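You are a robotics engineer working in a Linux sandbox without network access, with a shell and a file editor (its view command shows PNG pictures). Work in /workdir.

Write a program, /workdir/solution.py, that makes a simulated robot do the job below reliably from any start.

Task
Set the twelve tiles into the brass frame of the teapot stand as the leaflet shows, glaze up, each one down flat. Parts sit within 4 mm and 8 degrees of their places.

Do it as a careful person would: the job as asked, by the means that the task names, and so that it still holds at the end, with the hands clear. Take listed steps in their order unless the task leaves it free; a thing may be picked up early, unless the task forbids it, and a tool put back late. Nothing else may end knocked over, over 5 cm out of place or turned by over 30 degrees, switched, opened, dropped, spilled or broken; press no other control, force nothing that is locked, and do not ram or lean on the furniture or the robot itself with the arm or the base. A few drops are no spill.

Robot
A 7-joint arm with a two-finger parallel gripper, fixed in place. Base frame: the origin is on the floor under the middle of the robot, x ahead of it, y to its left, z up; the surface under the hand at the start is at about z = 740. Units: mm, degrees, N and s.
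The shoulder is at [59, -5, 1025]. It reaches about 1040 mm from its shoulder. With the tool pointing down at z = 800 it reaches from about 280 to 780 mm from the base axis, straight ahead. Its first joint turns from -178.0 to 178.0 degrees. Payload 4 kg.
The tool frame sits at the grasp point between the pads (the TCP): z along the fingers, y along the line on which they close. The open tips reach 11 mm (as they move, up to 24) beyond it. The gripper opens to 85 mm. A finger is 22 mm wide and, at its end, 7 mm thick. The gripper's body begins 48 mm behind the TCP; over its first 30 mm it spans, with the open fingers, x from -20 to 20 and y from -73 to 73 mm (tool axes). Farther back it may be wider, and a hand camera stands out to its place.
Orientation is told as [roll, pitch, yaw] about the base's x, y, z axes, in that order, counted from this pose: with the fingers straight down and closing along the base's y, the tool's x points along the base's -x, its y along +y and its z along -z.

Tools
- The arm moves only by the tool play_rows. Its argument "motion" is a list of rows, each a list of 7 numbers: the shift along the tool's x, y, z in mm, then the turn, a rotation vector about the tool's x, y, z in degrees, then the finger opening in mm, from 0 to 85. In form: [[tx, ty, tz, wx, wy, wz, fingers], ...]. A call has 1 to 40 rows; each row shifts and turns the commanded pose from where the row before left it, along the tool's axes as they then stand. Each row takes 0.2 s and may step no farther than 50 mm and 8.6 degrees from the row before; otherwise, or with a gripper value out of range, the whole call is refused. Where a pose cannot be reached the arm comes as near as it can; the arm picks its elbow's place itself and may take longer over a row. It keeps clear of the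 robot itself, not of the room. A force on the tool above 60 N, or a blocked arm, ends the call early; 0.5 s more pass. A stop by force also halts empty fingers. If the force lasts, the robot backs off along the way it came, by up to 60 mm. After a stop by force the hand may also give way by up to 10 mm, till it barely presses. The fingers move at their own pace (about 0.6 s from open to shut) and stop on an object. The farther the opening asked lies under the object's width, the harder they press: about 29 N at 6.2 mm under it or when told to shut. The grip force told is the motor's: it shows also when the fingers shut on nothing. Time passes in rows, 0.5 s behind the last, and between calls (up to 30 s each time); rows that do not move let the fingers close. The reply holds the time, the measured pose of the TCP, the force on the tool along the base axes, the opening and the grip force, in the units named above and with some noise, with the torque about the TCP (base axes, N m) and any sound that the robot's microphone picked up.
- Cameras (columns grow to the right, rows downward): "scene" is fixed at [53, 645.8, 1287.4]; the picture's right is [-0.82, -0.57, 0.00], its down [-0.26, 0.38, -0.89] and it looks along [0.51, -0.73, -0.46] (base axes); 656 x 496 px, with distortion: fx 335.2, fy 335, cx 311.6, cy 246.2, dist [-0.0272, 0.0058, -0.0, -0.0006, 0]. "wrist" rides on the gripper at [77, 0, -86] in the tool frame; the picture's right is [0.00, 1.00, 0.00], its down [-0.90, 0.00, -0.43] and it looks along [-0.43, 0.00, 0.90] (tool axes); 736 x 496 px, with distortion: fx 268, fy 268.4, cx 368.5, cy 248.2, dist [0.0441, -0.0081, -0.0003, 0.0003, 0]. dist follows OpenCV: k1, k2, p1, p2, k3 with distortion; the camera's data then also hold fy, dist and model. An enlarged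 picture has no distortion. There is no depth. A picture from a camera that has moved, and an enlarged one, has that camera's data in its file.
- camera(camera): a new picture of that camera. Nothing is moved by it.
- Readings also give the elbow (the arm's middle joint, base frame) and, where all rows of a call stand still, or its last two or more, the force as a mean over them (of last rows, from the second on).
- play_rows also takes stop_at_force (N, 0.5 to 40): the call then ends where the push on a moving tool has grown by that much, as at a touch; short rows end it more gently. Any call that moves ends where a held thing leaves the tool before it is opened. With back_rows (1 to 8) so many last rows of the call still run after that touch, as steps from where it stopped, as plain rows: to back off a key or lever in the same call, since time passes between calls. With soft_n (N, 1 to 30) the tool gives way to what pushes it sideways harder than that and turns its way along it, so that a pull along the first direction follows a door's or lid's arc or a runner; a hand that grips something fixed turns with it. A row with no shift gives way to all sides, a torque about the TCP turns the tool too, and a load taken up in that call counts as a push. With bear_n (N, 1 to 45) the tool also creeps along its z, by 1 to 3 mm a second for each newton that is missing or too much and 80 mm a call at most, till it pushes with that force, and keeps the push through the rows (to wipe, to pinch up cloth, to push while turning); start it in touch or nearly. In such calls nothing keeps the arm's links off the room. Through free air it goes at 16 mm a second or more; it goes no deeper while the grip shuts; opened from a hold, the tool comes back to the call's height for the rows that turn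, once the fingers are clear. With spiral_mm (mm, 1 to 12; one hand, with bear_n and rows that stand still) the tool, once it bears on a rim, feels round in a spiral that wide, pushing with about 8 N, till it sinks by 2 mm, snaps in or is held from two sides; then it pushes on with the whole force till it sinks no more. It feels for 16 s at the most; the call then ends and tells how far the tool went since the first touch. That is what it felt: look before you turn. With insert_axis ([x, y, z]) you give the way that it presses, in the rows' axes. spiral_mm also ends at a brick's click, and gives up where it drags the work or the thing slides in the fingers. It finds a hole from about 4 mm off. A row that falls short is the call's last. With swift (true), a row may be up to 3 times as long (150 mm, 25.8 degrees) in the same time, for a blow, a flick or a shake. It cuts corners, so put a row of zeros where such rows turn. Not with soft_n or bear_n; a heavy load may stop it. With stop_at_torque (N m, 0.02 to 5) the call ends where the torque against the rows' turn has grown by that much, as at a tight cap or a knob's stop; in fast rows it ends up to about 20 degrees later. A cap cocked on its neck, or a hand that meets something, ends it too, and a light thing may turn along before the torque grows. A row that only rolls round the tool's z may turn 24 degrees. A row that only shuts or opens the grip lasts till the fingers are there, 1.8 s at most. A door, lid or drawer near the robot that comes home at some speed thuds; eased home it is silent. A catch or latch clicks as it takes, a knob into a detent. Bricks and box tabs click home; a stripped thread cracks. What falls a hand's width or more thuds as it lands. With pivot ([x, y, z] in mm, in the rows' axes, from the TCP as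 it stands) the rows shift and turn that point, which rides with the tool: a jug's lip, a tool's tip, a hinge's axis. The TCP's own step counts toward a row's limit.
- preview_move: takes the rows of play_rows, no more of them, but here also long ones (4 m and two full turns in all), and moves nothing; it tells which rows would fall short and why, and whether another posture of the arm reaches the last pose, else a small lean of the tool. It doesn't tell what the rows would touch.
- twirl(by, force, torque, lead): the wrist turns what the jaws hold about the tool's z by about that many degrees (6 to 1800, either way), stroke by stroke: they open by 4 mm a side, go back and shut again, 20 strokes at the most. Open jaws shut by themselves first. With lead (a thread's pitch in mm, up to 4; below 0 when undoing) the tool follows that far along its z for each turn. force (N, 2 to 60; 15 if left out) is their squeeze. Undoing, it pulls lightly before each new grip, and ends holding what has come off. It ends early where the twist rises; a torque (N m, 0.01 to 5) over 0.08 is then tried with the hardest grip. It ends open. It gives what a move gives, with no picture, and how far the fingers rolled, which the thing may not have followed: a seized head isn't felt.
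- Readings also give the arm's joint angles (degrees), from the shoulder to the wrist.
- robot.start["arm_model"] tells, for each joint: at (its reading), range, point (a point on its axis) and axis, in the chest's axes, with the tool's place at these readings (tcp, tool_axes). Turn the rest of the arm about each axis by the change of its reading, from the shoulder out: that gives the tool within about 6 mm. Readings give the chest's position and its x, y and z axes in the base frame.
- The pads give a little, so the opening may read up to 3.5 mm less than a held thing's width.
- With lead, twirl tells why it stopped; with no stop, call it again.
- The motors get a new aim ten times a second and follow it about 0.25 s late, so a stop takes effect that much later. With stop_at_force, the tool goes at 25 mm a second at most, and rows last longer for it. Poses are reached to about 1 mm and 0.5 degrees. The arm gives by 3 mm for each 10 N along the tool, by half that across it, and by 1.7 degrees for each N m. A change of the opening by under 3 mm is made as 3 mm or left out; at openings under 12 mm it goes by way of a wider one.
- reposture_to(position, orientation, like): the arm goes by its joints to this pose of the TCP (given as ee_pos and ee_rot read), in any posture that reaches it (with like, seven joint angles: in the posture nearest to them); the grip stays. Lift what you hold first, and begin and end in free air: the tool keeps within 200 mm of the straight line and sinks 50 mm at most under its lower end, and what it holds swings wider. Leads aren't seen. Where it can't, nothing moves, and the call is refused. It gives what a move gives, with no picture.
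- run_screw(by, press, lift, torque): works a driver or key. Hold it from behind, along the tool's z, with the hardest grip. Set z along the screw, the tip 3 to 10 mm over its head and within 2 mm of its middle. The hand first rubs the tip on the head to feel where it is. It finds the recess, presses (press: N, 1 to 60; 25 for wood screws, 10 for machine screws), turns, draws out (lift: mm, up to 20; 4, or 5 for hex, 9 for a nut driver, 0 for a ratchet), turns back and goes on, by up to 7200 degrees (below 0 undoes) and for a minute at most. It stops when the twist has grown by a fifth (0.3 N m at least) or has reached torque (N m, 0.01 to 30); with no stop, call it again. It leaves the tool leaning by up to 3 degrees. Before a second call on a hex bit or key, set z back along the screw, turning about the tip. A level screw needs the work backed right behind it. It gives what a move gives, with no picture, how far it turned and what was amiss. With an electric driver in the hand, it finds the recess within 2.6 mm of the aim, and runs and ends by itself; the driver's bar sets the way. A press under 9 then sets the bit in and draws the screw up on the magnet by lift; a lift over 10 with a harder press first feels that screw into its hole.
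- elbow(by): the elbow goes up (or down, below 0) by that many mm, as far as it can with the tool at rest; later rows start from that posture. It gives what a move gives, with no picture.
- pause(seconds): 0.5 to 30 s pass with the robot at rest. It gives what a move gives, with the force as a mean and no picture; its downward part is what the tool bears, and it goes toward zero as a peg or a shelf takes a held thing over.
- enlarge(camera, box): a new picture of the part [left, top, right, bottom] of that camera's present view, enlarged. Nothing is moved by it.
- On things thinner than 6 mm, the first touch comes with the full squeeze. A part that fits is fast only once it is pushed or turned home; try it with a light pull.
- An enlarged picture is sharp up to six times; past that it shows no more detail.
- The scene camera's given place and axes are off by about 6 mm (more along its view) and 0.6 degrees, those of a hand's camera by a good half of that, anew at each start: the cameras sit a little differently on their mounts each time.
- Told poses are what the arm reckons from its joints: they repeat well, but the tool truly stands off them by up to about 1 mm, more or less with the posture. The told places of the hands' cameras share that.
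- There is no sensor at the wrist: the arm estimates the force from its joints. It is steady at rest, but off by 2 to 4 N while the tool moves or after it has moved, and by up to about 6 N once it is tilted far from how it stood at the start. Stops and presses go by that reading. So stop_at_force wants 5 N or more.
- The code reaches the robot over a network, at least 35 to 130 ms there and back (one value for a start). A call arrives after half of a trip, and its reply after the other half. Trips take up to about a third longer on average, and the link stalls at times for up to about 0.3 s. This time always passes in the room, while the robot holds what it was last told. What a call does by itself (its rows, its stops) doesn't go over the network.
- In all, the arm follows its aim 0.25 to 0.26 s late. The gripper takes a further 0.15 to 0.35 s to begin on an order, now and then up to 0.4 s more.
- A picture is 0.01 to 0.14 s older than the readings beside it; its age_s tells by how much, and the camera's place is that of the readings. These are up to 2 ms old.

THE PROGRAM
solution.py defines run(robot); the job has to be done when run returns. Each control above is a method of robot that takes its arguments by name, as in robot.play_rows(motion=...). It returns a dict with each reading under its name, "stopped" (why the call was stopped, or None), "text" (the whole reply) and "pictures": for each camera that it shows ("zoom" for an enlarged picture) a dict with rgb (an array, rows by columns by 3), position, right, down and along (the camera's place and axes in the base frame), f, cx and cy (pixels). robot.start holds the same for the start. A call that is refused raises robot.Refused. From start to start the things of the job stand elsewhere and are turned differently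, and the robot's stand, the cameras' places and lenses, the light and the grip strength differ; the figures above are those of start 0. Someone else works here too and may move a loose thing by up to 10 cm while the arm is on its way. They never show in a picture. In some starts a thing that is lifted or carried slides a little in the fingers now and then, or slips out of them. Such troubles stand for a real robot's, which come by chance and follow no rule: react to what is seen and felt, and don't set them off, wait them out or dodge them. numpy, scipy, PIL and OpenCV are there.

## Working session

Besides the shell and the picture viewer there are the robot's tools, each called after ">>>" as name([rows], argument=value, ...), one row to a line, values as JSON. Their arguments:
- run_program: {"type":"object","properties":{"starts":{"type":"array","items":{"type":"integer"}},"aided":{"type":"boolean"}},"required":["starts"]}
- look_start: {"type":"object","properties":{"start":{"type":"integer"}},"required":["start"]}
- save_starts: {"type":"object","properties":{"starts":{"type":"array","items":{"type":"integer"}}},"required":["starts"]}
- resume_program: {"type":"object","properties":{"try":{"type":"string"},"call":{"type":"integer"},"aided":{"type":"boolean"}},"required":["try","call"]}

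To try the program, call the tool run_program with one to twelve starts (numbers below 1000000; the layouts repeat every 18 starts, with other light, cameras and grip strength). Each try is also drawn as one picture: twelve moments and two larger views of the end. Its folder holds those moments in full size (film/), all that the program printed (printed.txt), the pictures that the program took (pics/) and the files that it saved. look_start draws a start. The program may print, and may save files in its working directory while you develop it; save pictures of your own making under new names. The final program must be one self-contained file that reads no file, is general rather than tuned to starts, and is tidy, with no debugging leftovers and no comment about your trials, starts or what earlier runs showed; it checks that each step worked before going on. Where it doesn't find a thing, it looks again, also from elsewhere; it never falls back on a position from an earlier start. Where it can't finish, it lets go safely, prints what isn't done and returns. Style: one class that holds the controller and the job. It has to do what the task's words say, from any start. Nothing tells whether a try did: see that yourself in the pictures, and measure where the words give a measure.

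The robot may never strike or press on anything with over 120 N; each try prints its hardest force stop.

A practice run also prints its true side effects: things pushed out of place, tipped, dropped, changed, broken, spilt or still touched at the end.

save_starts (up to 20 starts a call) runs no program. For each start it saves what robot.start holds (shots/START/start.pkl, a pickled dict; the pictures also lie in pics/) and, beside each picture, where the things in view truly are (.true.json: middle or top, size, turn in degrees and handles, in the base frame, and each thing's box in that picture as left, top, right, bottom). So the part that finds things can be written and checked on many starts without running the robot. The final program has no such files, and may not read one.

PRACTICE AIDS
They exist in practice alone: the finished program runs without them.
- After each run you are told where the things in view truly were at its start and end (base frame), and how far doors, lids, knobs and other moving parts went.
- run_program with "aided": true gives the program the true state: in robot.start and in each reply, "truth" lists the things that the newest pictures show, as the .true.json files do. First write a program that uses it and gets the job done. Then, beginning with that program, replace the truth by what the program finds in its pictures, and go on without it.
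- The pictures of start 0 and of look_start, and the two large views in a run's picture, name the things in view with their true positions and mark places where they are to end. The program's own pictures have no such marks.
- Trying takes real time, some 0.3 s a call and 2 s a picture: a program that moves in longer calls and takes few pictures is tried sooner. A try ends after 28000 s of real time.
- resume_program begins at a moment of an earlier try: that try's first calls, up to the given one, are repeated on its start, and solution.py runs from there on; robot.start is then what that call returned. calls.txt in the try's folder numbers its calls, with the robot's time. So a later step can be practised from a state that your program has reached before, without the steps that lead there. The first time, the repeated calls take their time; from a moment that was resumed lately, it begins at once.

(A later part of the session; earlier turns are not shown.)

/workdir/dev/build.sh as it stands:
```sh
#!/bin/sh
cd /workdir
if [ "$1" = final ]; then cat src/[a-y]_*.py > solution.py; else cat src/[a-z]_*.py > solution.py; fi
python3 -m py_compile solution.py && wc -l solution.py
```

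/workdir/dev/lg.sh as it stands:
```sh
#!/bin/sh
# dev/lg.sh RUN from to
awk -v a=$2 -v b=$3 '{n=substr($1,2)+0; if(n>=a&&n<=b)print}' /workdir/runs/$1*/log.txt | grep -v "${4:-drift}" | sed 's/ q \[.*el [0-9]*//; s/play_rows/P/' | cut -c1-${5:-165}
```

>>> run_program(starts=[0,1,2,3,4,6,9,12], aided=true)

```text
start 0: the program ran to its end; ended at 1091 s after 509 calls; force stops 0; side effects: none; picture: runs/019_start0/film.png
truly, at the start (base frame, mm): brass tile frame middle [583.0, -26.0, 752.0], turned -91.0 degrees; black corner tile middle [506.0, 265.0, 751.0], turned -73.0 degrees; teal edge tile middle [589.0, 293.0, 751.0], turned -101.0 degrees; blue star tile middle [668.0, 296.0, 751.0], turned -97.0 degrees; black corner tile middle [535.0, -206.0, 751.0], turned -97.0 degrees; teal edge tile middle [601.0, -210.0, 751.0], turned -107.0 degrees; white star tile middle [680.0, -213.0, 751.0], turned -104.0 degrees; black corner tile middle [526.0, 188.0, 751.0], turned -82.0 degrees; teal edge tile middle [590.0, 192.0, 751.0], turned -81.0 degrees; yellow star tile middle [669.0, 190.0, 751.0], turned -78.0 degrees; black corner tile middle [544.0, -301.0, 751.0], turned 41.0 degrees; teal edge tile middle [594.0, -313.0, 751.0], turned -93.0 degrees; red star tile middle [672.0, -319.0, 751.0], turned -102.0 degrees; brown tile tray middle [610.0, -261.0, 745.0], turned -94.0 degrees
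truly, at the end (base frame, mm): brass tile frame middle [583.0, -26.0, 752.0], turned -91.0 degrees; black corner tile middle [537.0, 22.0, 756.0], turned -91.0 degrees; teal edge tile middle [584.0, 22.0, 756.0], turned 179.0 degrees; blue star tile middle [551.0, 5.0, 756.0], turned -91.0 degrees; black corner tile middle [535.0, -72.0, 756.0], turned 0.0 degrees; teal edge tile middle [583.0, -73.0, 756.0], turned -1.0 degrees; white star tile middle [552.0, -55.0, 756.0], turned -91.0 degrees; black corner tile middle [631.0, 20.0, 756.0], turned 179.0 degrees; teal edge tile middle [631.0, -27.0, 756.0], turned 89.0 degrees; yellow star tile middle [613.0, -59.0, 756.0], turned -136.0 degrees; black corner tile middle [631.0, -75.0, 756.0], turned 89.0 degrees; teal edge tile middle [536.0, -25.0, 756.0], turned -91.0 degrees; red star tile middle [615.0, 6.0, 756.0], turned -46.0 degrees; brown tile tray middle [610.0, -261.0, 745.0], turned -94.0 degrees; grey tile tray middle [603.0, 243.0, 745.0], turned -89.0 degrees; tile leaflet middle [872.0, -15.0, 873.0], turned -87.0 degrees
Looking again: EXP slip.
Looking again: EXP slip.
Looking again: EXP slip.
Looking again: the black corner is not where it was.
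All twelve tiles are set.
calls 509 robot 1091s real 1895s

start 1: the program ran to its end; ended at 4297 s after 1192 calls; force stops 0; side effects: none; picture: runs/019_start1/film.png
truly, at the start (base frame, mm): brass tile frame middle [646.0, 102.0, 752.0], turned 92.0 degrees; black corner tile middle [709.0, -234.0, 751.0], turned -124.0 degrees; teal edge tile middle [646.0, -184.0, 751.0], turned 77.0 degrees; blue star tile middle [567.0, -185.0, 751.0], turned 81.0 degrees; black corner tile middle [730.0, 305.0, 751.0], turned 87.0 degrees; teal edge tile middle [663.0, 305.0, 751.0], turned 78.0 degrees; white star tile middle [584.0, 302.0, 751.0], turned 80.0 degrees; black corner tile middle [713.0, -82.0, 751.0], turned 96.0 degrees; teal edge tile middle [649.0, -84.0, 751.0], turned 97.0 degrees; yellow star tile middle [570.0, -79.0, 751.0], turned 100.0 degrees; black corner tile middle [735.0, 406.0, 751.0], turned -179.0 degrees; teal edge tile middle [663.0, 407.0, 751.0], turned 91.0 degrees; red star tile middle [584.0, 408.0, 751.0], turned 82.0 degrees; tile leaflet middle [385.0, 121.0, 873.0], turned 89.0 degrees; grey tile tray middle [634.0, -134.0, 745.0], turned 88.0 degrees
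truly, at the end (base frame, mm): brass tile frame middle [646.0, 102.0, 752.0], turned 92.0 degrees; black corner tile middle [601.0, 53.0, 756.0], turned 2.0 degrees; teal edge tile middle [604.0, 97.0, 774.0], turned -151.0 degrees; blue star tile middle [567.0, -185.0, 751.0], turned 81.0 degrees; black corner tile middle [693.0, 151.0, 756.0], turned -178.0 degrees; teal edge tile middle [647.0, 54.0, 756.0], turned 2.0 degrees; white star tile middle [584.0, 302.0, 751.0], turned 80.0 degrees; black corner tile middle [597.0, 146.0, 756.0], turned -89.0 degrees; teal edge tile middle [694.0, 103.0, 756.0], turned 92.0 degrees; yellow star tile middle [570.0, -79.0, 751.0], turned 100.0 degrees; black corner tile middle [696.0, 55.0, 756.0], turned 92.0 degrees; teal edge tile middle [645.0, 149.0, 756.0], turned -178.0 degrees; red star tile middle [584.0, 408.0, 751.0], turned 82.0 degrees; tile leaflet middle [385.0, 121.0, 873.0], turned 89.0 degrees; grey tile tray middle [634.0, -134.0, 745.0], turned 88.0 degrees; brown tile tray middle [650.0, 355.0, 745.0], turned 90.0 degrees
Looking again: EXP slip.
Looking again: EXP slip.
Looking again: EXP slip.
Looking again: the tile does not go into its seat.
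Looking again: the tile does not go into its seat.
Looking again: the tile does not go into its seat.
Looking again: the arm fell short of its aim.
Looking again: no edge tile can be taken.
Looking again: no edge tile can be taken.
Looking again: no edge tile can be taken.
Looking again: no edge tile can be taken.
Not set: teal edge, red star, yellow star, white star, blue star.
calls 1192 robot 4297s real 6934s

start 2: the program ran to its end; ended at 724 s after 414 calls; force stops 0; side effects: none; picture: runs/019_start2/film.png
truly, at the start (base frame, mm): brass tile frame middle [602.0, 169.0, 752.0], turned 76.0 degrees; black corner tile middle [718.0, -84.0, 751.0], turned 22.0 degrees; teal edge tile middle [663.0, -135.0, 751.0], turned 79.0 degrees; blue star tile middle [584.0, -138.0, 751.0], turned 83.0 degrees; black corner tile middle [742.0, 348.0, 751.0], turned 84.0 degrees; teal edge tile middle [675.0, 351.0, 751.0], turned 74.0 degrees; white star tile middle [596.0, 353.0, 751.0], turned 77.0 degrees; black corner tile middle [727.0, -31.0, 751.0], turned 97.0 degrees; teal edge tile middle [663.0, -34.0, 751.0], turned 98.0 degrees; yellow star tile middle [584.0, -32.0, 751.0], turned 102.0 degrees; black corner tile middle [756.0, 480.0, 751.0], turned -90.0 degrees; teal edge tile middle [682.0, 454.0, 751.0], turned 87.0 degrees; red star tile middle [603.0, 459.0, 751.0], turned 78.0 degrees; tile leaflet middle [382.0, 164.0, 873.0], turned 91.0 degrees
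truly, at the end (base frame, mm): brass tile frame middle [660.0, 131.0, 752.0], turned 79.0 degrees; black corner tile middle [605.0, 94.0, 756.0], turned -11.0 degrees; teal edge tile middle [669.0, 178.0, 756.0], turned 169.0 degrees; blue star tile middle [684.0, 94.0, 756.0], turned 125.0 degrees; black corner tile middle [699.0, 75.0, 756.0], turned 79.0 degrees; teal edge tile middle [651.0, 85.0, 756.0], turned -11.0 degrees; white star tile middle [697.0, 156.0, 756.0], turned 34.0 degrees; black corner tile middle [716.0, 170.0, 756.0], turned 169.0 degrees; teal edge tile middle [707.0, 122.0, 756.0], turned 79.0 degrees; yellow star tile middle [635.0, 169.0, 756.0], turned 120.0 degrees; black corner tile middle [622.0, 188.0, 756.0], turned -100.0 degrees; teal edge tile middle [613.0, 140.0, 756.0], turned -101.0 degrees; red star tile middle [623.0, 106.0, 756.0], turned 34.0 degrees; grey tile tray middle [650.0, -85.0, 745.0], turned 90.0 degrees; tile leaflet middle [382.0, 164.0, 873.0], turned 91.0 degrees; brown tile tray middle [666.0, 402.0, 745.0], turned 86.0 degrees
Looking again: the frame is not where it was.
Looking again: EXP slip.
Looking again: EXP slip.
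Looking again: EXP slip.
All twelve tiles are set.
calls 414 robot 724s real 1189s

start 3: the program ran to its end; ended at 942 s after 482 calls; force stops 0; side effects: none; picture: runs/019_start3/film.png
truly, at the start (base frame, mm): brass tile frame middle [624.0, 167.0, 752.0], turned -66.0 degrees; black corner tile middle [742.0, -241.0, 747.0], turned -6.0 degrees; teal edge tile middle [663.0, -135.0, 751.0], turned 79.0 degrees; blue star tile middle [584.0, -138.0, 751.0], turned 83.0 degrees; black corner tile middle [730.0, 355.0, 751.0], turned 87.0 degrees; teal edge tile middle [663.0, 355.0, 751.0], turned 78.0 degrees; white star tile middle [584.0, 352.0, 751.0], turned 80.0 degrees; black corner tile middle [727.0, -31.0, 751.0], turned 97.0 degrees; teal edge tile middle [663.0, -35.0, 751.0], turned 98.0 degrees; yellow star tile middle [584.0, -32.0, 751.0], turned 102.0 degrees; black corner tile middle [803.0, 453.0, 747.0], turned 93.0 degrees; teal edge tile middle [663.0, 457.0, 751.0], turned 91.0 degrees; red star tile middle [584.0, 458.0, 751.0], turned 82.0 degrees; tile leaflet middle [388.0, 117.0, 873.0], turned 92.0 degrees
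truly, at the end (base frame, mm): brass tile frame middle [623.0, 167.0, 752.0], turned -66.0 degrees; black corner tile middle [646.0, 228.0, 756.0], turned -155.0 degrees; teal edge tile middle [643.0, 124.0, 756.0], turned 24.0 degrees; blue star tile middle [664.0, 152.0, 756.0], turned 115.0 degrees; black corner tile middle [600.0, 105.0, 756.0], turned 23.0 degrees; teal edge tile middle [580.0, 149.0, 756.0], turned -66.0 degrees; white star tile middle [640.0, 207.0, 756.0], turned 70.0 degrees; black corner tile middle [687.0, 143.0, 756.0], turned 114.0 degrees; teal edge tile middle [667.0, 186.0, 756.0], turned 114.0 degrees; yellow star tile middle [582.0, 184.0, 756.0], turned 113.0 degrees; black corner tile middle [560.0, 192.0, 756.0], turned -66.0 degrees; teal edge tile middle [604.0, 211.0, 756.0], turned -156.0 degrees; red star tile middle [609.0, 126.0, 756.0], turned 25.0 degrees; tile leaflet middle [388.0, 117.0, 873.0], turned 92.0 degrees; grey tile tray middle [650.0, -85.0, 745.0], turned 90.0 degrees; brown tile tray middle [650.0, 405.0, 745.0], turned 90.0 degrees
Looking again: EXP slip.
Looking again: the teal edge is not where it was.
Looking again: EXP slip.
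Looking again: EXP slip.
All twelve tiles are set.
calls 482 robot 942s real 1586s

start 4: the program ran to its end; ended at 1344 s after 346 calls; force stops 0; side effects: none; picture: runs/019_start4/film.png
truly, at the start (base frame, mm): brass tile frame middle [645.0, 109.0, 752.0], turned 88.0 degrees; black corner tile middle [723.0, -296.0, 747.0], turned -129.0 degrees; teal edge tile middle [652.0, -192.0, 751.0], turned 80.0 degrees; blue star tile middle [573.0, -196.0, 751.0], turned 83.0 degrees; black corner tile middle [716.0, 304.0, 751.0], turned 90.0 degrees; teal edge tile middle [650.0, 300.0, 751.0], turned 81.0 degrees; white star tile middle [571.0, 293.0, 751.0], turned 83.0 degrees; black corner tile middle [715.0, -88.0, 751.0], turned 98.0 degrees; teal edge tile middle [650.0, -92.0, 751.0], turned 99.0 degrees; yellow star tile middle [572.0, -90.0, 751.0], turned 102.0 degrees; black corner tile middle [731.0, 362.0, 751.0], turned -88.0 degrees; teal edge tile middle [644.0, 402.0, 751.0], turned 94.0 degrees; red star tile middle [566.0, 399.0, 751.0], turned 85.0 degrees; grey tile tray middle [638.0, -143.0, 745.0], turned 91.0 degrees; tile leaflet middle [382.0, 116.0, 873.0], turned 92.0 degrees
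truly, at the end (base frame, mm): 
Looking again: EXP slip.
Looking again: the fingers did not close on the black corner.
Looking again: no corner tile can be taken.
Looking again: no corner tile can be taken.
Not set: black corner, teal edge, teal edge, teal edge, teal edge, red star, yellow star, white star, blue star.
calls 346 robot 1344s real 2795s

start 6: the program ran to its end; ended at 846 s after 451 calls; force stops 0; side effects: none; picture: runs/019_start6/film.png
truly, at the start (base frame, mm): brass tile frame middle [637.0, 119.0, 752.0], turned 180.0 degrees; black corner tile middle [835.0, -249.0, 747.0], turned 43.0 degrees; teal edge tile middle [663.0, -185.0, 751.0], turned 79.0 degrees; blue star tile middle [584.0, -188.0, 751.0], turned 83.0 degrees; black corner tile middle [730.0, 306.0, 751.0], turned 87.0 degrees; teal edge tile middle [663.0, 305.0, 751.0], turned 78.0 degrees; white star tile middle [584.0, 302.0, 751.0], turned 80.0 degrees; black corner tile middle [727.0, -81.0, 751.0], turned 97.0 degrees; teal edge tile middle [663.0, -84.0, 751.0], turned 98.0 degrees; yellow star tile middle [584.0, -82.0, 751.0], turned 102.0 degrees; black corner tile middle [709.0, 387.0, 751.0], turned -19.0 degrees; teal edge tile middle [663.0, 408.0, 751.0], turned 91.0 degrees; red star tile middle [584.0, 408.0, 751.0], turned 82.0 degrees; grey tile tray middle [650.0, -135.0, 745.0], turned 90.0 degrees; tile leaflet middle [385.0, 134.0, 873.0], turned 96.0 degrees
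truly, at the end (base frame, mm): brass tile frame middle [715.0, 104.0, 752.0], turned 171.0 degrees; black corner tile middle [770.0, 142.0, 756.0], turned 168.0 degrees; teal edge tile middle [723.0, 150.0, 756.0], turned 171.0 degrees; blue star tile middle [742.0, 68.0, 756.0], turned 126.0 degrees; black corner tile middle [661.0, 65.0, 756.0], turned -13.0 degrees; teal edge tile middle [708.0, 57.0, 756.0], turned -10.0 degrees; white star tile middle [752.0, 129.0, 756.0], turned 32.0 degrees; black corner tile middle [755.0, 49.0, 756.0], turned 81.0 degrees; teal edge tile middle [762.0, 96.0, 756.0], turned 81.0 degrees; yellow star tile middle [688.0, 138.0, 756.0], turned 127.0 degrees; black corner tile middle [675.0, 157.0, 756.0], turned -98.0 degrees; teal edge tile middle [668.0, 111.0, 756.0], turned -98.0 degrees; red star tile middle [681.0, 78.0, 756.0], turned 36.0 degrees; grey tile tray middle [650.0, -135.0, 745.0], turned 90.0 degrees; brown tile tray middle [650.0, 355.0, 745.0], turned 90.0 degrees; tile leaflet middle [385.0, 134.0, 873.0], turned 96.0 degrees
Looking again: the frame is not where it was.
Looking again: EXP slip.
Looking again: EXP slip.
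Looking again: EXP slip.
All twelve tiles are set.
calls 451 robot 846s real 1436s

start 9: the program ran to its end; ended at 3049 s after 791 calls; force stops 0; side effects: none; picture: runs/019_start9/film.png
truly, at the start (base frame, mm): brass tile frame middle [629.0, 83.0, 752.0], turned 96.0 degrees; black corner tile middle [797.0, -210.0, 747.0], turned -94.0 degrees; teal edge tile middle [663.0, -235.0, 751.0], turned 79.0 degrees; blue star tile middle [584.0, -238.0, 751.0], turned 83.0 degrees; black corner tile middle [730.0, 255.0, 751.0], turned 87.0 degrees; teal edge tile middle [663.0, 255.0, 751.0], turned 78.0 degrees; white star tile middle [584.0, 252.0, 751.0], turned 80.0 degrees; black corner tile middle [727.0, -131.0, 751.0], turned 97.0 degrees; teal edge tile middle [663.0, -135.0, 751.0], turned 98.0 degrees; yellow star tile middle [584.0, -132.0, 751.0], turned 102.0 degrees; black corner tile middle [779.0, 451.0, 747.0], turned 8.0 degrees; teal edge tile middle [663.0, 357.0, 751.0], turned 91.0 degrees; red star tile middle [584.0, 358.0, 751.0], turned 82.0 degrees; tile leaflet middle [372.0, 57.0, 873.0], turned 91.0 degrees; brown tile tray middle [650.0, 305.0, 745.0], turned 90.0 degrees
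truly, at the end (base frame, mm): brass tile frame middle [629.0, 83.0, 752.0], turned 96.0 degrees; black corner tile middle [587.0, 31.0, 756.0], turned 5.0 degrees; teal edge tile middle [653.0, -35.0, 747.0], turned 14.0 degrees; blue star tile middle [584.0, -238.0, 751.0], turned 83.0 degrees; black corner tile middle [682.0, 40.0, 756.0], turned 96.0 degrees; teal edge tile middle [634.0, 37.0, 756.0], turned 6.0 degrees; white star tile middle [584.0, 252.0, 751.0], turned 80.0 degrees; black corner tile middle [672.0, 136.0, 756.0], turned -174.0 degrees; teal edge tile middle [676.0, 88.0, 756.0], turned 95.0 degrees; yellow star tile middle [584.0, -132.0, 751.0], turned 102.0 degrees; black corner tile middle [578.0, 125.0, 756.0], turned -84.0 degrees; teal edge tile middle [624.0, 131.0, 756.0], turned -174.0 degrees; red star tile middle [584.0, 358.0, 751.0], turned 82.0 degrees; tile leaflet middle [372.0, 57.0, 873.0], turned 91.0 degrees; brown tile tray middle [650.0, 305.0, 745.0], turned 90.0 degrees; grey tile tray middle [650.0, -185.0, 745.0], turned 90.0 degrees
truly, parts that move: barrel pump handle turns from 0 (shut) to 40 (open) degrees: -0 at the start, -0 to -0 on the way, -0 at the end
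Looking again: the teal edge is not where it was.
Looking again: EXP slip.
Looking again: EXP slip.
Looking again: EXP slip.
Looking again: no edge tile can be taken.
Looking again: no edge tile can be taken.
Looking again: no edge tile can be taken.
Looking again: no edge tile can be taken.
Not set: teal edge, red star, yellow star, white star, blue star.
calls 791 robot 3049s real 5469s

start 12: the program ran to its end; ended at 1993 s after 569 calls; force stops 0; side effects: none; picture: runs/019_start12/film.png
truly, at the start (base frame, mm): brass tile frame middle [606.0, 109.0, 752.0], turned 164.0 degrees; black corner tile middle [732.0, -230.0, 751.0], turned 133.0 degrees; teal edge tile middle [661.0, -199.0, 751.0], turned 82.0 degrees; blue star tile middle [582.0, -206.0, 751.0], turned 85.0 degrees; black corner tile middle [720.0, 303.0, 751.0], turned 91.0 degrees; teal edge tile middle [653.0, 299.0, 751.0], turned 81.0 degrees; white star tile middle [574.0, 291.0, 751.0], turned 84.0 degrees; black corner tile middle [720.0, -92.0, 751.0], turned 100.0 degrees; teal edge tile middle [656.0, -99.0, 751.0], turned 101.0 degrees; yellow star tile middle [577.0, -100.0, 751.0], turned 104.0 degrees; black corner tile middle [732.0, 438.0, 751.0], turned 174.0 degrees; teal edge tile middle [647.0, 401.0, 751.0], turned 94.0 degrees; red star tile middle [568.0, 397.0, 751.0], turned 85.0 degrees; tile leaflet middle [378.0, 122.0, 873.0], turned 92.0 degrees; grey tile tray middle [646.0, -150.0, 745.0], turned 93.0 degrees; brown tile tray middle [637.0, 348.0, 745.0], turned 93.0 degrees
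truly, at the end (base frame, mm): brass tile frame middle [606.0, 109.0, 752.0], turned 164.0 degrees; black corner tile middle [665.0, 143.0, 756.0], turned 164.0 degrees; teal edge tile middle [661.0, -199.0, 751.0], turned 82.0 degrees; blue star tile middle [582.0, -206.0, 751.0], turned 85.0 degrees; black corner tile middle [576.0, 112.0, 756.0], turned -9.0 degrees; teal edge tile middle [653.0, 299.0, 751.0], turned 81.0 degrees; white star tile middle [574.0, 291.0, 751.0], turned 84.0 degrees; black corner tile middle [548.0, 76.0, 756.0], turned -16.0 degrees; teal edge tile middle [656.0, -99.0, 751.0], turned 101.0 degrees; yellow star tile middle [577.0, -100.0, 751.0], turned 104.0 degrees; black corner tile middle [639.0, 50.0, 756.0], turned 74.0 degrees; teal edge tile middle [647.0, 401.0, 751.0], turned 94.0 degrees; red star tile middle [568.0, 397.0, 751.0], turned 85.0 degrees; tile leaflet middle [378.0, 122.0, 873.0], turned 92.0 degrees; brown tile tray middle [637.0, 348.0, 745.0], turned 93.0 degrees; grey tile tray middle [646.0, -150.0, 745.0], turned 93.0 degrees
Looking again: EXP slip.
Looking again: EXP slip.
Looking again: EXP slip.
Looking again: the black corner is not where it was.
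Looking again: no corner tile can be taken.
Looking again: no corner tile can be taken.
Looking again: no corner tile can be taken.
Looking again: no corner tile can be taken.
Looking again: no corner tile can be taken.
Not set: black corner, teal edge, teal edge, teal edge, teal edge, red star, yellow star, white star, blue star.
calls 569 robot 1993s real 3780s
```

```bash
cd /workdir && dev/build.sh; for s in 1 4 9 12; do echo "== $s"; grep -h "EXP slip\|TROUBLE\|PARKED\|NUDGED\|TILES" runs/019_start$s/log.txt | grep -v "in .* EXP slip" | sed 's/TILES \([0-9]*\) \[\(.\{0,70\}\).*/TILES \1 \2/' | cut -c1-130 | tail -n +2 | head -24; done
```

```text
1517 solution.py
== 1
[49 105s] EXP slip black 3 11 (699.50 66.10 804.00 y15.4 t179.4)
[69 173s] TILES 12 ('black', '(729.72 -6.80 761.67 y87.3 t89.4)', 0.82), ('yellow', '(569
[76 191s] EXP slip black 9 17 (624.60 -15.20 805.10 y15.9 t180.0)
[134 424s] TILES 12 ('black', '(604.32 -43.12 758.29 y-147.4 t90.0)', 0.73), ('yellow', '(
[285 900s] TILES 12 ('black', '(602.50 -130.97 759.33 y84.6 t0.0)', 0.84), ('yellow', '(57
[285 900s] PARKED (603.62 -132.23 759.32 y88.2 t0.0)
[335 1032s] TILES 12 ('black', '(709.96 -73.33 759.32 y92.4 t0.0)', 0.85), ('yellow', '(570
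[335 1032s] PARKED (710.44 -75.53 759.32 y88.2 t0.0)
[384 1106s] EXP slip teal 12 14 (645.30 143.30 800.60 y91.9 t179.9)
[404 1173s] TILES 12 ('teal', '(636.34 150.81 765.18 y164.2 t89.9)', 0.83), ('yellow', '(57
[475 1266s] TROUBLE in insert the tile does not go into its seat
[561 1655s] TILES 11 ('teal', '(665.26 406.80 762.71 y90.2 t4.8)', 0.9), ('yellow', '(570.1
[611 1746s] TROUBLE in insert the tile does not go into its seat
[695 2137s] TILES 11 ('teal', '(665.48 405.83 763.01 y91.8 t5.3)', 0.85), ('yellow', '(570.
[738 2218s] TROUBLE in insert the tile does not go into its seat
[822 2613s] TILES 11 ('teal', '(666.05 405.08 759.30 y91.3 t0.0)', 0.94), ('yellow', '(569.
[854 2694s] TROUBLE in insert the arm fell short of its aim
[938 3074s] TILES 11 ('teal', '(660.05 402.44 762.26 y91.1 t1.4)', 0.97), ('yellow', '(570.
[957 3131s] TROUBLE in work no edge tile can be taken
[1033 3490s] TILES 11 ('yellow', '(570.44 -79.49 759.32 y10.0 t0.0)', 0.97), ('blue', '(567.
[1035 3522s] TROUBLE in work no edge tile can be taken
[1111 3880s] TILES 11 ('yellow', '(570.21 -79.52 759.32 y10.0 t0.0)', 0.97), ('blue', '(567.
[1113 3913s] TROUBLE in work no edge tile can be taken
[1189 4265s] TILES 11 ('yellow', '(570.15 -79.61 759.32 y10.0 t0.0)', 0.97), ('blue', '(566.
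== 4
[111 190s] EXP slip black 11 24 (694.60 93.60 802.60 y66.6 t165.0)
[171 436s] TILES 12 ('yellow', '(571.55 -91.58 759.12 y12.5 t0.0)', 0.98), ('teal', '(650.
[180 480s] TROUBLE in take the fingers did not close on the black corner
[259 873s] TILES 11 ('yellow', '(571.68 -91.05 759.12 y12.5 t0.0)', 0.99), ('teal', '(650.
[261 905s] TROUBLE in work no corner tile can be taken
[343 1309s] TILES 11 ('yellow', '(571.42 -91.56 759.12 y12.4 t0.0)', 0.99), ('teal', '(650.
[345 1342s] TROUBLE in work no corner tile can be taken
== 9
[93 159s] PARKED (706.93 -186.18 758.91 y169.8 t0.0)
[133 219s] PARKED (634.47 309.93 758.92 y-70.2 t0.0)
[178 279s] TROUBLE in take the teal edge is not where it was
[202 349s] TILES 12 ('teal', '(729.81 -250.59 758.88 y78.7 t0.0)', 0.88), ('white', '(583.
[211 366s] EXP slip teal 9 14 (626.40 131.30 800.10 y87.9 t179.8)
[237 443s] TILES 12 ('teal', '(641.36 176.99 754.41 y-176.7 t89.9)', 0.77), ('white', '(58
[266 488s] EXP slip teal 1 11 (683.00 -118.00 800.60 y-46.0 t179.5)
[348 878s] TILES 11 ('teal', '(682.68 -175.09 758.04 y57.9 t4.3)', 0.88), ('white', '(583.
[357 925s] EXP slip teal 6 8 (631.20 41.00 800.60 y-84.2 t179.7)
[437 1322s] TILES 11 ('white', '(583.37 249.88 758.90 y35.1 t0.0)', 0.97), ('yellow', '(582
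[523 1745s] TILES 11 ('teal', '(648.17 250.92 758.00 y110.2 t1.9)', 0.93), ('white', '(583.
[523 1745s] PARKED (649.56 253.55 758.90 y109.9 t0.0)
[546 1805s] TROUBLE in work no edge tile can be taken
[626 2197s] TILES 11 ('white', '(583.41 249.97 758.94 y35.1 t0.0)', 0.97), ('yellow', '(582
[628 2230s] TROUBLE in work no edge tile can be taken
[708 2620s] TILES 11 ('white', '(583.40 250.04 758.93 y35.1 t0.0)', 0.97), ('yellow', '(582
[710 2653s] TROUBLE in work no edge tile can be taken
[788 3014s] TILES 11 ('white', '(583.50 249.83 758.93 y35.1 t0.0)', 0.97), ('yellow', '(582
[790 3048s] TROUBLE in work no edge tile can be taken
== 12
[47 98s] EXP slip black 4 9 (668.70 115.40 805.00 y22.1 t179.9)
[99 264s] TILES 12 ('teal', '(655.70 -99.95 759.32 y101.1 t0.0)', 0.99), ('yellow', '(577
[131 343s] EXP slip black 10 14 (548.70 76.20 805.50 y29.0 t169.8)
[187 558s] TILES 12 ('black', '(576.15 111.19 764.35 y-8.9 t0.0)', 0.94), ('teal', '(655.4
[196 605s] EXP slip black 10 15 (652.60 72.60 804.30 y-53.9 t160.4)
[218 672s] TILES 12 ('black', '(678.65 15.24 753.69 y145.9 t88.2)', 0.83), ('black', '(729
[222 682s] TROUBLE in take the black corner is not where it was
[274 859s] TILES 12 ('black', '(752.41 63.27 753.75 y156.2 t88.4)', 0.78), ('teal', '(655.
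[360 1297s] TILES 11 ('black', '(623.11 341.67 759.30 y-139.2 t0.0)', 0.9), ('teal', '(655.
[360 1297s] PARKED (622.58 344.96 759.31 y-146.9 t0.0)
[383 1359s] TROUBLE in work no corner tile can be taken
[447 1645s] TILES 12 ('black', '(575.76 111.33 764.30 y-8.8 t0.0)', 0.9), ('teal', '(655.51
[475 1744s] TILES 12 ('black', '(715.42 -86.18 759.31 y100.0 t0.0)', 0.81), ('teal', '(655.
[475 1744s] PARKED (716.21 -86.42 759.32 y92.6 t0.0)
[496 1777s] TROUBLE in work no corner tile can be taken
[518 1842s] TILES 12 ('black', '(576.35 111.24 764.34 y-8.9 t0.0)', 0.96), ('teal', '(655.5
[520 1847s] TROUBLE in work no corner tile can be taken
[542 1913s] TILES 12 ('black', '(576.25 111.15 764.34 y-8.9 t0.0)', 0.96), ('teal', '(655.4
[544 1918s] TROUBLE in work no corner tile can be taken
[566 1986s] TILES 12 ('black', '(576.23 111.20 763.33 y-9.0 t2.6)', 0.87), ('teal', '(655.5
[568 1990s] TROUBLE in work no corner tile can be taken
```

```bash
cd /workdir && export OMP_NUM_THREADS=1 OPENBLAS_NUM_THREADS=1; cat dev/crop.py; dev/lg.sh 019_start1/ 1 1; awk '{n=substr($1,2)+0; if(n>=404&&n<=446)print}' runs/019_start1/log.txt | grep -v "drift\|inspectL" | sed 's/ q \[.*el [0-9]*//; s/play_rows/P/' | cut -c1-170
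```

```text
# python3 dev/crop.py RUN from to x y z half : crops round a point in all pictures of these calls that show it
from ov import *
ims=[]
for a in sys.argv[1:]:
    r,n0,n1,x,y,z,h=a.split(','); run=glob.glob(f'runs/{r}')[0]; P=np.array([[float(x),float(y),float(z)]]); k=0
    for f in num(glob.glob(f'{run}/v*.pkl')):
        n=int(f[-7:-4])
        if int(n0)<=n<=int(n1):
            v,T,d=load(run,n); u=project(v,P)
            if in_picture(v,u,15)[0] and pixels_per_mm(v,P[0])>1.2 and k<4:
                R=float(h)*pixels_per_mm(v,P[0]); s=200/R; M=np.array([[s,0,200-s*u[0].real],[0,s,200-s*u[0].imag]])
                im=cv2.warpAffine((v.image**2).astype(np.uint8)[...,::-1],M,(400,400),flags=cv2.INTER_CUBIC); cv2.putText(im,f'{r} {n}',(8,20),0,.6,(0,255,0),2); ims.append(im); k+=1
mont(ims,'my/m1.png',4,400)
[404 1173s] TILES 12 [('teal', '(636.34 150.81 765.18 y164.2 t89.9)', 0.83), ('yellow', '(570.27 -79.41 759.32 y10.0 t0.0)', 0.97), ('blue', '(567.20 -184.99 759.31 y35.8
[405 1173s] P 11  [613.6, 95.5, 817.7] [-0.1, 25.1, -170.2] w 85.3 f [-0.4, 0.3, -0.2]   2.8
[406 1177s] fit see_frame frame 0.89 (647.35 100.77 764.28 y91.7 t0.0) d [-0.65 -1.6 -0.04 0.01 0.01 0.01] 
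[406 1177s] CHECK 5 c-0.3-0.4/0.97 c+0.9-0.5/0.97 c+0.0-0.1/0.96 c-0.2+0.4/0.94 e-0.4-0.4/0.95 e!+3.1+9.5/0.83 J 1.6 1.5 1.9 1.6
[407 1177s] P 7  [656.7, 306.4, 807.9] [0.0, -0.2, 167.5] w 28.4 f [-0.8, -0.9, 0.4]   2.1
[408 1181s] fit takeL edge 0.94 (663.93 304.05 759.30 y77.7 t0.0) d [-0.02 -0.39 -0. -0. -0. -0.02] 
[409 1181s] P 2  [658.2, 305.5, 788.3] [-0.1, -0.1, 167.5] w 28.4 f [-0.7, 0.1, 0.0]   0.8
[410 1182s] P 7 F [658.1, 305.9, 772.6] [-0.1, -0.1, 167.5] w 28.4 f [-1.5, 0.5, 1.0]   1.6
[411 1184s] P 3  [658.8, 305.4, 773.2] [0.1, 0.2, 167.8] w 16.9 f [-0.1, 0.5, 1.5]   2.0
[411 1186s] TOOK teal (663.93 304.05 759.30 y77.7 t0.0) grip 16.76 cost -30 lean 0 hold [ 5.25 0.21 13.92]
[412 1186s] P 4  [658.3, 305.4, 800.8] [0.1, 0.2, 167.8] w 16.9 f [-0.5, 0.4, -1.8]   1.8
[413 1187s] P 13  [649.6, 58.4, 801.5] [0.3, 0.4, 92.0] w 16.9 f [-0.8, -0.6, -0.3]   4.3
[414 1190s] fit see_frame frame 0.86 (647.19 100.67 764.84 y91.7 t0.3) d [-0.09 0.17 0.56 -0.04 -0.27 -0.01] 
[415 1190s] fit see_heldL edge 0.96 (649.99 53.92 787.63 y1.9 t0.3) d [0.51 0.86 0.02 0.01 0. 0.02] SEAT [ 1.41 0.44 22.79 -0.2 0.2 0.17]
[415 1190s] fit see_heldF edge 0.97 (650.01 53.57 788.24 y1.9 t0.3) d [0.52 0.5 0.62 0.19 0.05 0.03] SEAT [ 1.42 0.08 23.39 -0.02 0.25 0.19]
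[416 1190s] P 3 F [648.2, 57.8, 796.1] [-0.2, 0.1, 92.0] w 16.9 f [-0.5, -0.4, 1.6]   1.7
[417 1192s] P 8 F [648.8, 58.0, 778.4] [-0.1, 0.2, 92.0] w 16.9 f [-2.2, -0.4, 5.8]   2.9
[418 1194s] fit see_heldL edge 0.95 (649.81 53.34 764.53 y1.8 t0.2) d [ 0.52 -0.25 0.01 0.01 0. -0.09] SEAT [ 1.21 -0.14 -0.31 0.01 -0.2 0.08]
[418 1194s] fit see_heldF edge 0.97 (649.85 52.96 765.23 y2.2 t0.8) d [ 0.55 -0.63 0.71 0.52 0.8 0.35] SEAT [ 1.24 -0.52 0.39 0.52 0.61 0.53]
[419 1194s] P 4 F [647.7, 58.2, 778.5] [0.2, 0.5, 92.0] w 16.9 f [-0.1, -0.8, 1.6]   2.6
[420 1196s] P 3  [647.6, 58.2, 778.4] [0.2, 0.4, 92.0] w 24.1 f [-0.5, -0.7, 0.1]   1.7
[421 1197s] P 4  [647.9, 58.2, 790.0] [0.2, 0.4, 92.0] w 24.1 f [-0.1, 1.1, -0.7]   1.0
[422 1198s] P 3  [647.5, 58.7, 818.0] [0.2, 0.5, 92.1] w 85.3 f [0.8, 0.0, -0.5]   1.4
[423 1200s] P 14  [615.4, 95.9, 819.3] [-0.3, 25.2, -170.8] w 85.3 f [-0.1, -0.8, 0.5]   3.0
[424 1204s] fit see_frame frame 0.98 (647.03 100.59 764.25 y91.7 t0.0) d [-0.08 0.16 -0.59 -0.01 0.04 0.03] 
[424 1204s] CHECK 6 c-0.3-0.5/0.97 c+0.9-0.6/0.97 c+0.0-0.1/0.96 c+0.1+0.4/0.96 e-0.4-0.5/0.94 e!+3.3+9.2/0.83 e-0.7+0.5/0.94 J 1.4 1.5 1.9 1.6
[425 1204s] P 13  [674.9, 381.4, 859.9] [-0.1, 10.2, -89.3] w 20.2 f [-1.2, -0.6, 0.2]   3.1
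[426 1208s] elbow 0  [674.9, 381.3, 859.8] [-0.1, 10.2, -89.4] w 20.2 f [-0.3, 0.3, 0.7]   2.3
[427 1211s] P 3  [675.1, 381.1, 809.7] [-0.1, 10.2, -89.4] w 20.2 f [-0.2, 0.6, 0.2]   1.0
[428 1212s] fit takeL edge 0.95 (664.01 405.97 759.30 y90.8 t0.0) d [-0.83 -0.37 -0. 0. -0. 0. ] 
[429 1212s] P 2  [675.2, 380.7, 790.7] [0.0, 9.7, -89.3] w 20.2 f [0.0, -0.2, -0.8]   1.0
[430 1214s] P 7 F [675.6, 381.0, 774.3] [0.0, 9.7, -89.3] w 20.2 f [-1.1, -1.3, 1.0]   1.7
[431 1216s] P 3  [675.6, 381.0, 774.5] [0.0, 9.7, -89.3] w 7.6 f [-1.0, -1.3, 1.3]   2.5
[431 1218s] TOOK teal (664.01 405.97 759.30 y90.8 t0.0) grip 7.68 cost 6 lean 10 hold [ 22.19 -11.28 19.22]
[432 1218s] P 4  [675.0, 381.5, 802.3] [0.0, 9.7, -89.3] w 7.6 f [-1.1, 0.2, -2.0]   1.9
[433 1219s] P 13  [671.6, 159.3, 851.4] [0.0, 10.0, 1.6] w 7.6 f [-0.6, 1.1, -0.7]   4.9
[434 1222s] elbow 0  [671.5, 159.8, 851.7] [0.0, 9.6, 1.9] w 7.6 f [-2.2, -0.3, -0.6]   3.6
[435 1225s] P 3  [671.4, 159.9, 801.9] [0.0, 9.6, 1.9] w 7.6 f [-0.2, 0.0, 0.6]   1.9
[436 1226s] fit see_frame frame 0.92 (647.37 100.69 764.55 y91.7 t0.0) d [ 0.09 -0.34 0.3 0. 0.05 -0. ] 
[437 1226s] fit see_heldL edge 0.89 (646.95 148.29 786.65 y-178.5 t0.1) d [-0.27 -0.49 -0. 0. -0.01 -0.56] SEAT [-1.02 -0.34 22.11 0. 0.09 -0.26]
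[437 1226s] fit see_heldF edge 0.92 (646.87 148.25 787.12 y-178.6 t1.9) d [-0.18 -0.45 0.46 -0.74 -1.86 -0.6 ] SEAT [-0.94 -0.3 22.57 -0.74 -1.77 -0.3 ]
[438 1226s] P 3 F [670.4, 160.0, 796.3] [0.0, 9.7, 2.4] w 7.6 f [0.1, 0.4, 0.5]   2.4
[439 1227s] P 4 F [670.3, 159.9, 796.4] [-0.1, 9.7, 2.4] w 7.6 f [0.0, 0.5, -0.5]   1.7
[440 1229s] P 6 F [670.9, 160.1, 787.1] [0.0, 9.6, 1.9] w 7.6 f [-0.8, 0.3, 5.7]   2.7
[441 1231s] P 3  [669.8, 159.8, 799.5] [0.0, 9.6, 1.9] w 7.6 f [-0.9, -0.5, -1.6]   2.2
[442 1232s] P 3  [671.1, 159.5, 853.8] [0.4, 9.6, 2.4] w 7.6 f [0.2, 0.1, -1.1]   1.7
[443 1233s] elbow 0  [670.9, 159.6, 853.0] [0.4, 9.7, 2.5] w 7.6 f [0.2, -0.1, -1.6]   1.3
[444 1234s] P 3  [670.9, 159.3, 802.2] [0.1, 9.8, 2.4] w 7.6 f [-0.3, 1.2, 0.4]   1.6
[445 1235s] fit see_frame frame 0.94 (647.22 100.82 764.48 y91.8 t0.1) d [ 0.13 0.14 -0.06 -0.02 0.06 0.03] 
[446 1235s] fit see_heldL edge 0.86 (646.33 147.77 787.02 y-177.9 t0.2) d [ 0.16 -0.27 -0. 0. -0.01 0.12] SEAT [-0.55 0.3 22.54 -0.09 -0.12 0.32]
[446 1235s] fit see_heldF edge 0.90 (646.13 147.73 787.87 y-178.0 t2.5) d [ 0.36 -0.24 0.85 -0.63 -2.24 0. ] SEAT [-0.35 0.33 23.39 -0.72 -2.35 0.2 ]awk: fatal: cannot open file `/workdir/runs/019_start1/*/log.txt' for reading: No such file or directory
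```

```bash
cd /workdir && export OMP_NUM_THREADS=1 OPENBLAS_NUM_THREADS=1; grep -h "FALLEN\|TILES\|fit take" runs/019_start4/log.txt | awk '{n=substr($1,2)+0; if(n>=111&&n<=200)print}' | cut -c1-200 | head -16;  grep -h TILES runs/019_start4/log.txt | sed -n 2p | grep -o "('black'[^)]*)[^)]*)"; python3 dev/crop.py 019_start4,112,200,700,70,755,70 019_start9,267,300,690,-80,750,80 019_start9,358,400,653,-35,750,60 019_start12,497,520,576,111,760,50
```

```text
[123 212s] FALLEN corner [('(694.29 154.35 764.78 y177.4 t1.9)', 0.91), ('(741.51 135.33 753.32 y-80.5 t6.6)', 0.89), ('(693.15 60.06 760.53 y88.6 t10.5)', 0.63), ('(707.50 166.93 755.14 y178.5 t8.9)'
[155 296s] FALLEN corner [('(595.49 60.83 762.67 y-0.7 t2.5)', 0.89), ('(599.08 156.58 763.76 y-92.1 t1.9)', 0.83), ('(694.45 154.45 763.00 y177.5 t5.4)', 0.81), ('(600.67 175.01 747.96 y168.1 t102.9)
[159 331s] FALLEN corner [('(739.72 135.76 748.18 y-81.6 t3.8)', 0.92), ('(696.19 153.50 769.62 y177.6 t2.1)', 0.91), ('(706.45 180.97 755.74 y-177.9 t77.2)', 0.66), ('(703.76 90.34 741.66 y103.0 t73.
[163 366s] FALLEN corner [('(596.78 61.32 765.99 y-1.8 t0.9)', 0.91), ('(686.92 44.50 749.18 y8.2 t77.1)', 0.66), ('(592.41 -86.16 758.82 y146.3 t16.0)', 0.61), ('(710.12 53.94 743.68 y78.7 t102.4)', 
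[167 400s] FALLEN corner [('(703.04 53.70 747.09 y107.7 t69.9)', 0.66), ('(702.99 53.72 747.00 y107.9 t69.9)', 0.66), ('(749.10 -40.24 767.92 y-178.6 t37.3)', 0.61), ('(743.73 -16.80 746.65 y91.2 t9.9
[171 436s] FALLEN corner [('(648.71 284.07 757.24 y170.9 t0.3)', 0.75), ('(653.48 313.90 757.53 y81.0 t1.2)', 0.73), ('(607.72 184.67 758.20 y-142.5 t50.8)', 0.72), ('(592.01 289.29 756.07 y126.9 t15.
[171 436s] TILES 12 [('yellow', '(571.55 -91.58 759.12 y12.5 t0.0)', 0.98), ('teal', '(650.40 -92.76 759.12 y99.2 t0.0)', 0.99), ('blue', '(572.51 -197.03 759.12 y38.2 t0.0)', 0.95), ('teal', '(651.39
[177 476s] fit takeL corner 0.42 (600.90 185.08 758.19 y-144.6 t50.8) d [ 4.08 -5.47 -0.17 1.28 1.01 -1.32] SEAT [-28.26 1.48 -5.82 -15.9 49.32 -37.24]
[177 476s] fit takeF corner 0.64 (610.10 176.74 761.00 y-147.0 t54.2) d [ 0.6 3.78 7.87 -2.28 2.54 -2.48] SEAT [-20.18 10.92 -3.01 -19.2 51.85 -37.14]
[177 476s] fit takeF corner 0.64 (609.58 178.23 763.05 y-155.5 t54.3) d [ -1.04 1.78 8.01 -2.5 2.38 -12.2 ] SEAT [-21.66 10.35 -0.97 -23.78 50.61 -46.09]
[177 476s] fit takeF corner 0.61 (607.32 177.00 761.25 y-157.2 t54.3) d [ 3.12 0.27 -0. -0.01 0.11 -2.01] SEAT [-20.37 8.13 -2.76 -24.69 50.41 -47.96]
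[193 503s] FALLEN corner [('(599.70 156.57 764.37 y-92.1 t1.9)', 0.86), ('(568.11 122.97 741.19 y89.0 t79.9)', 0.75), ('(602.13 172.48 743.48 y-179.8 t86.8)', 0.65), ('(581.03 166.09 747.00 y-119.1 t1
('black', '(607.72 184.67 758.20 y-142.5 t50.8)', 0.72)
```

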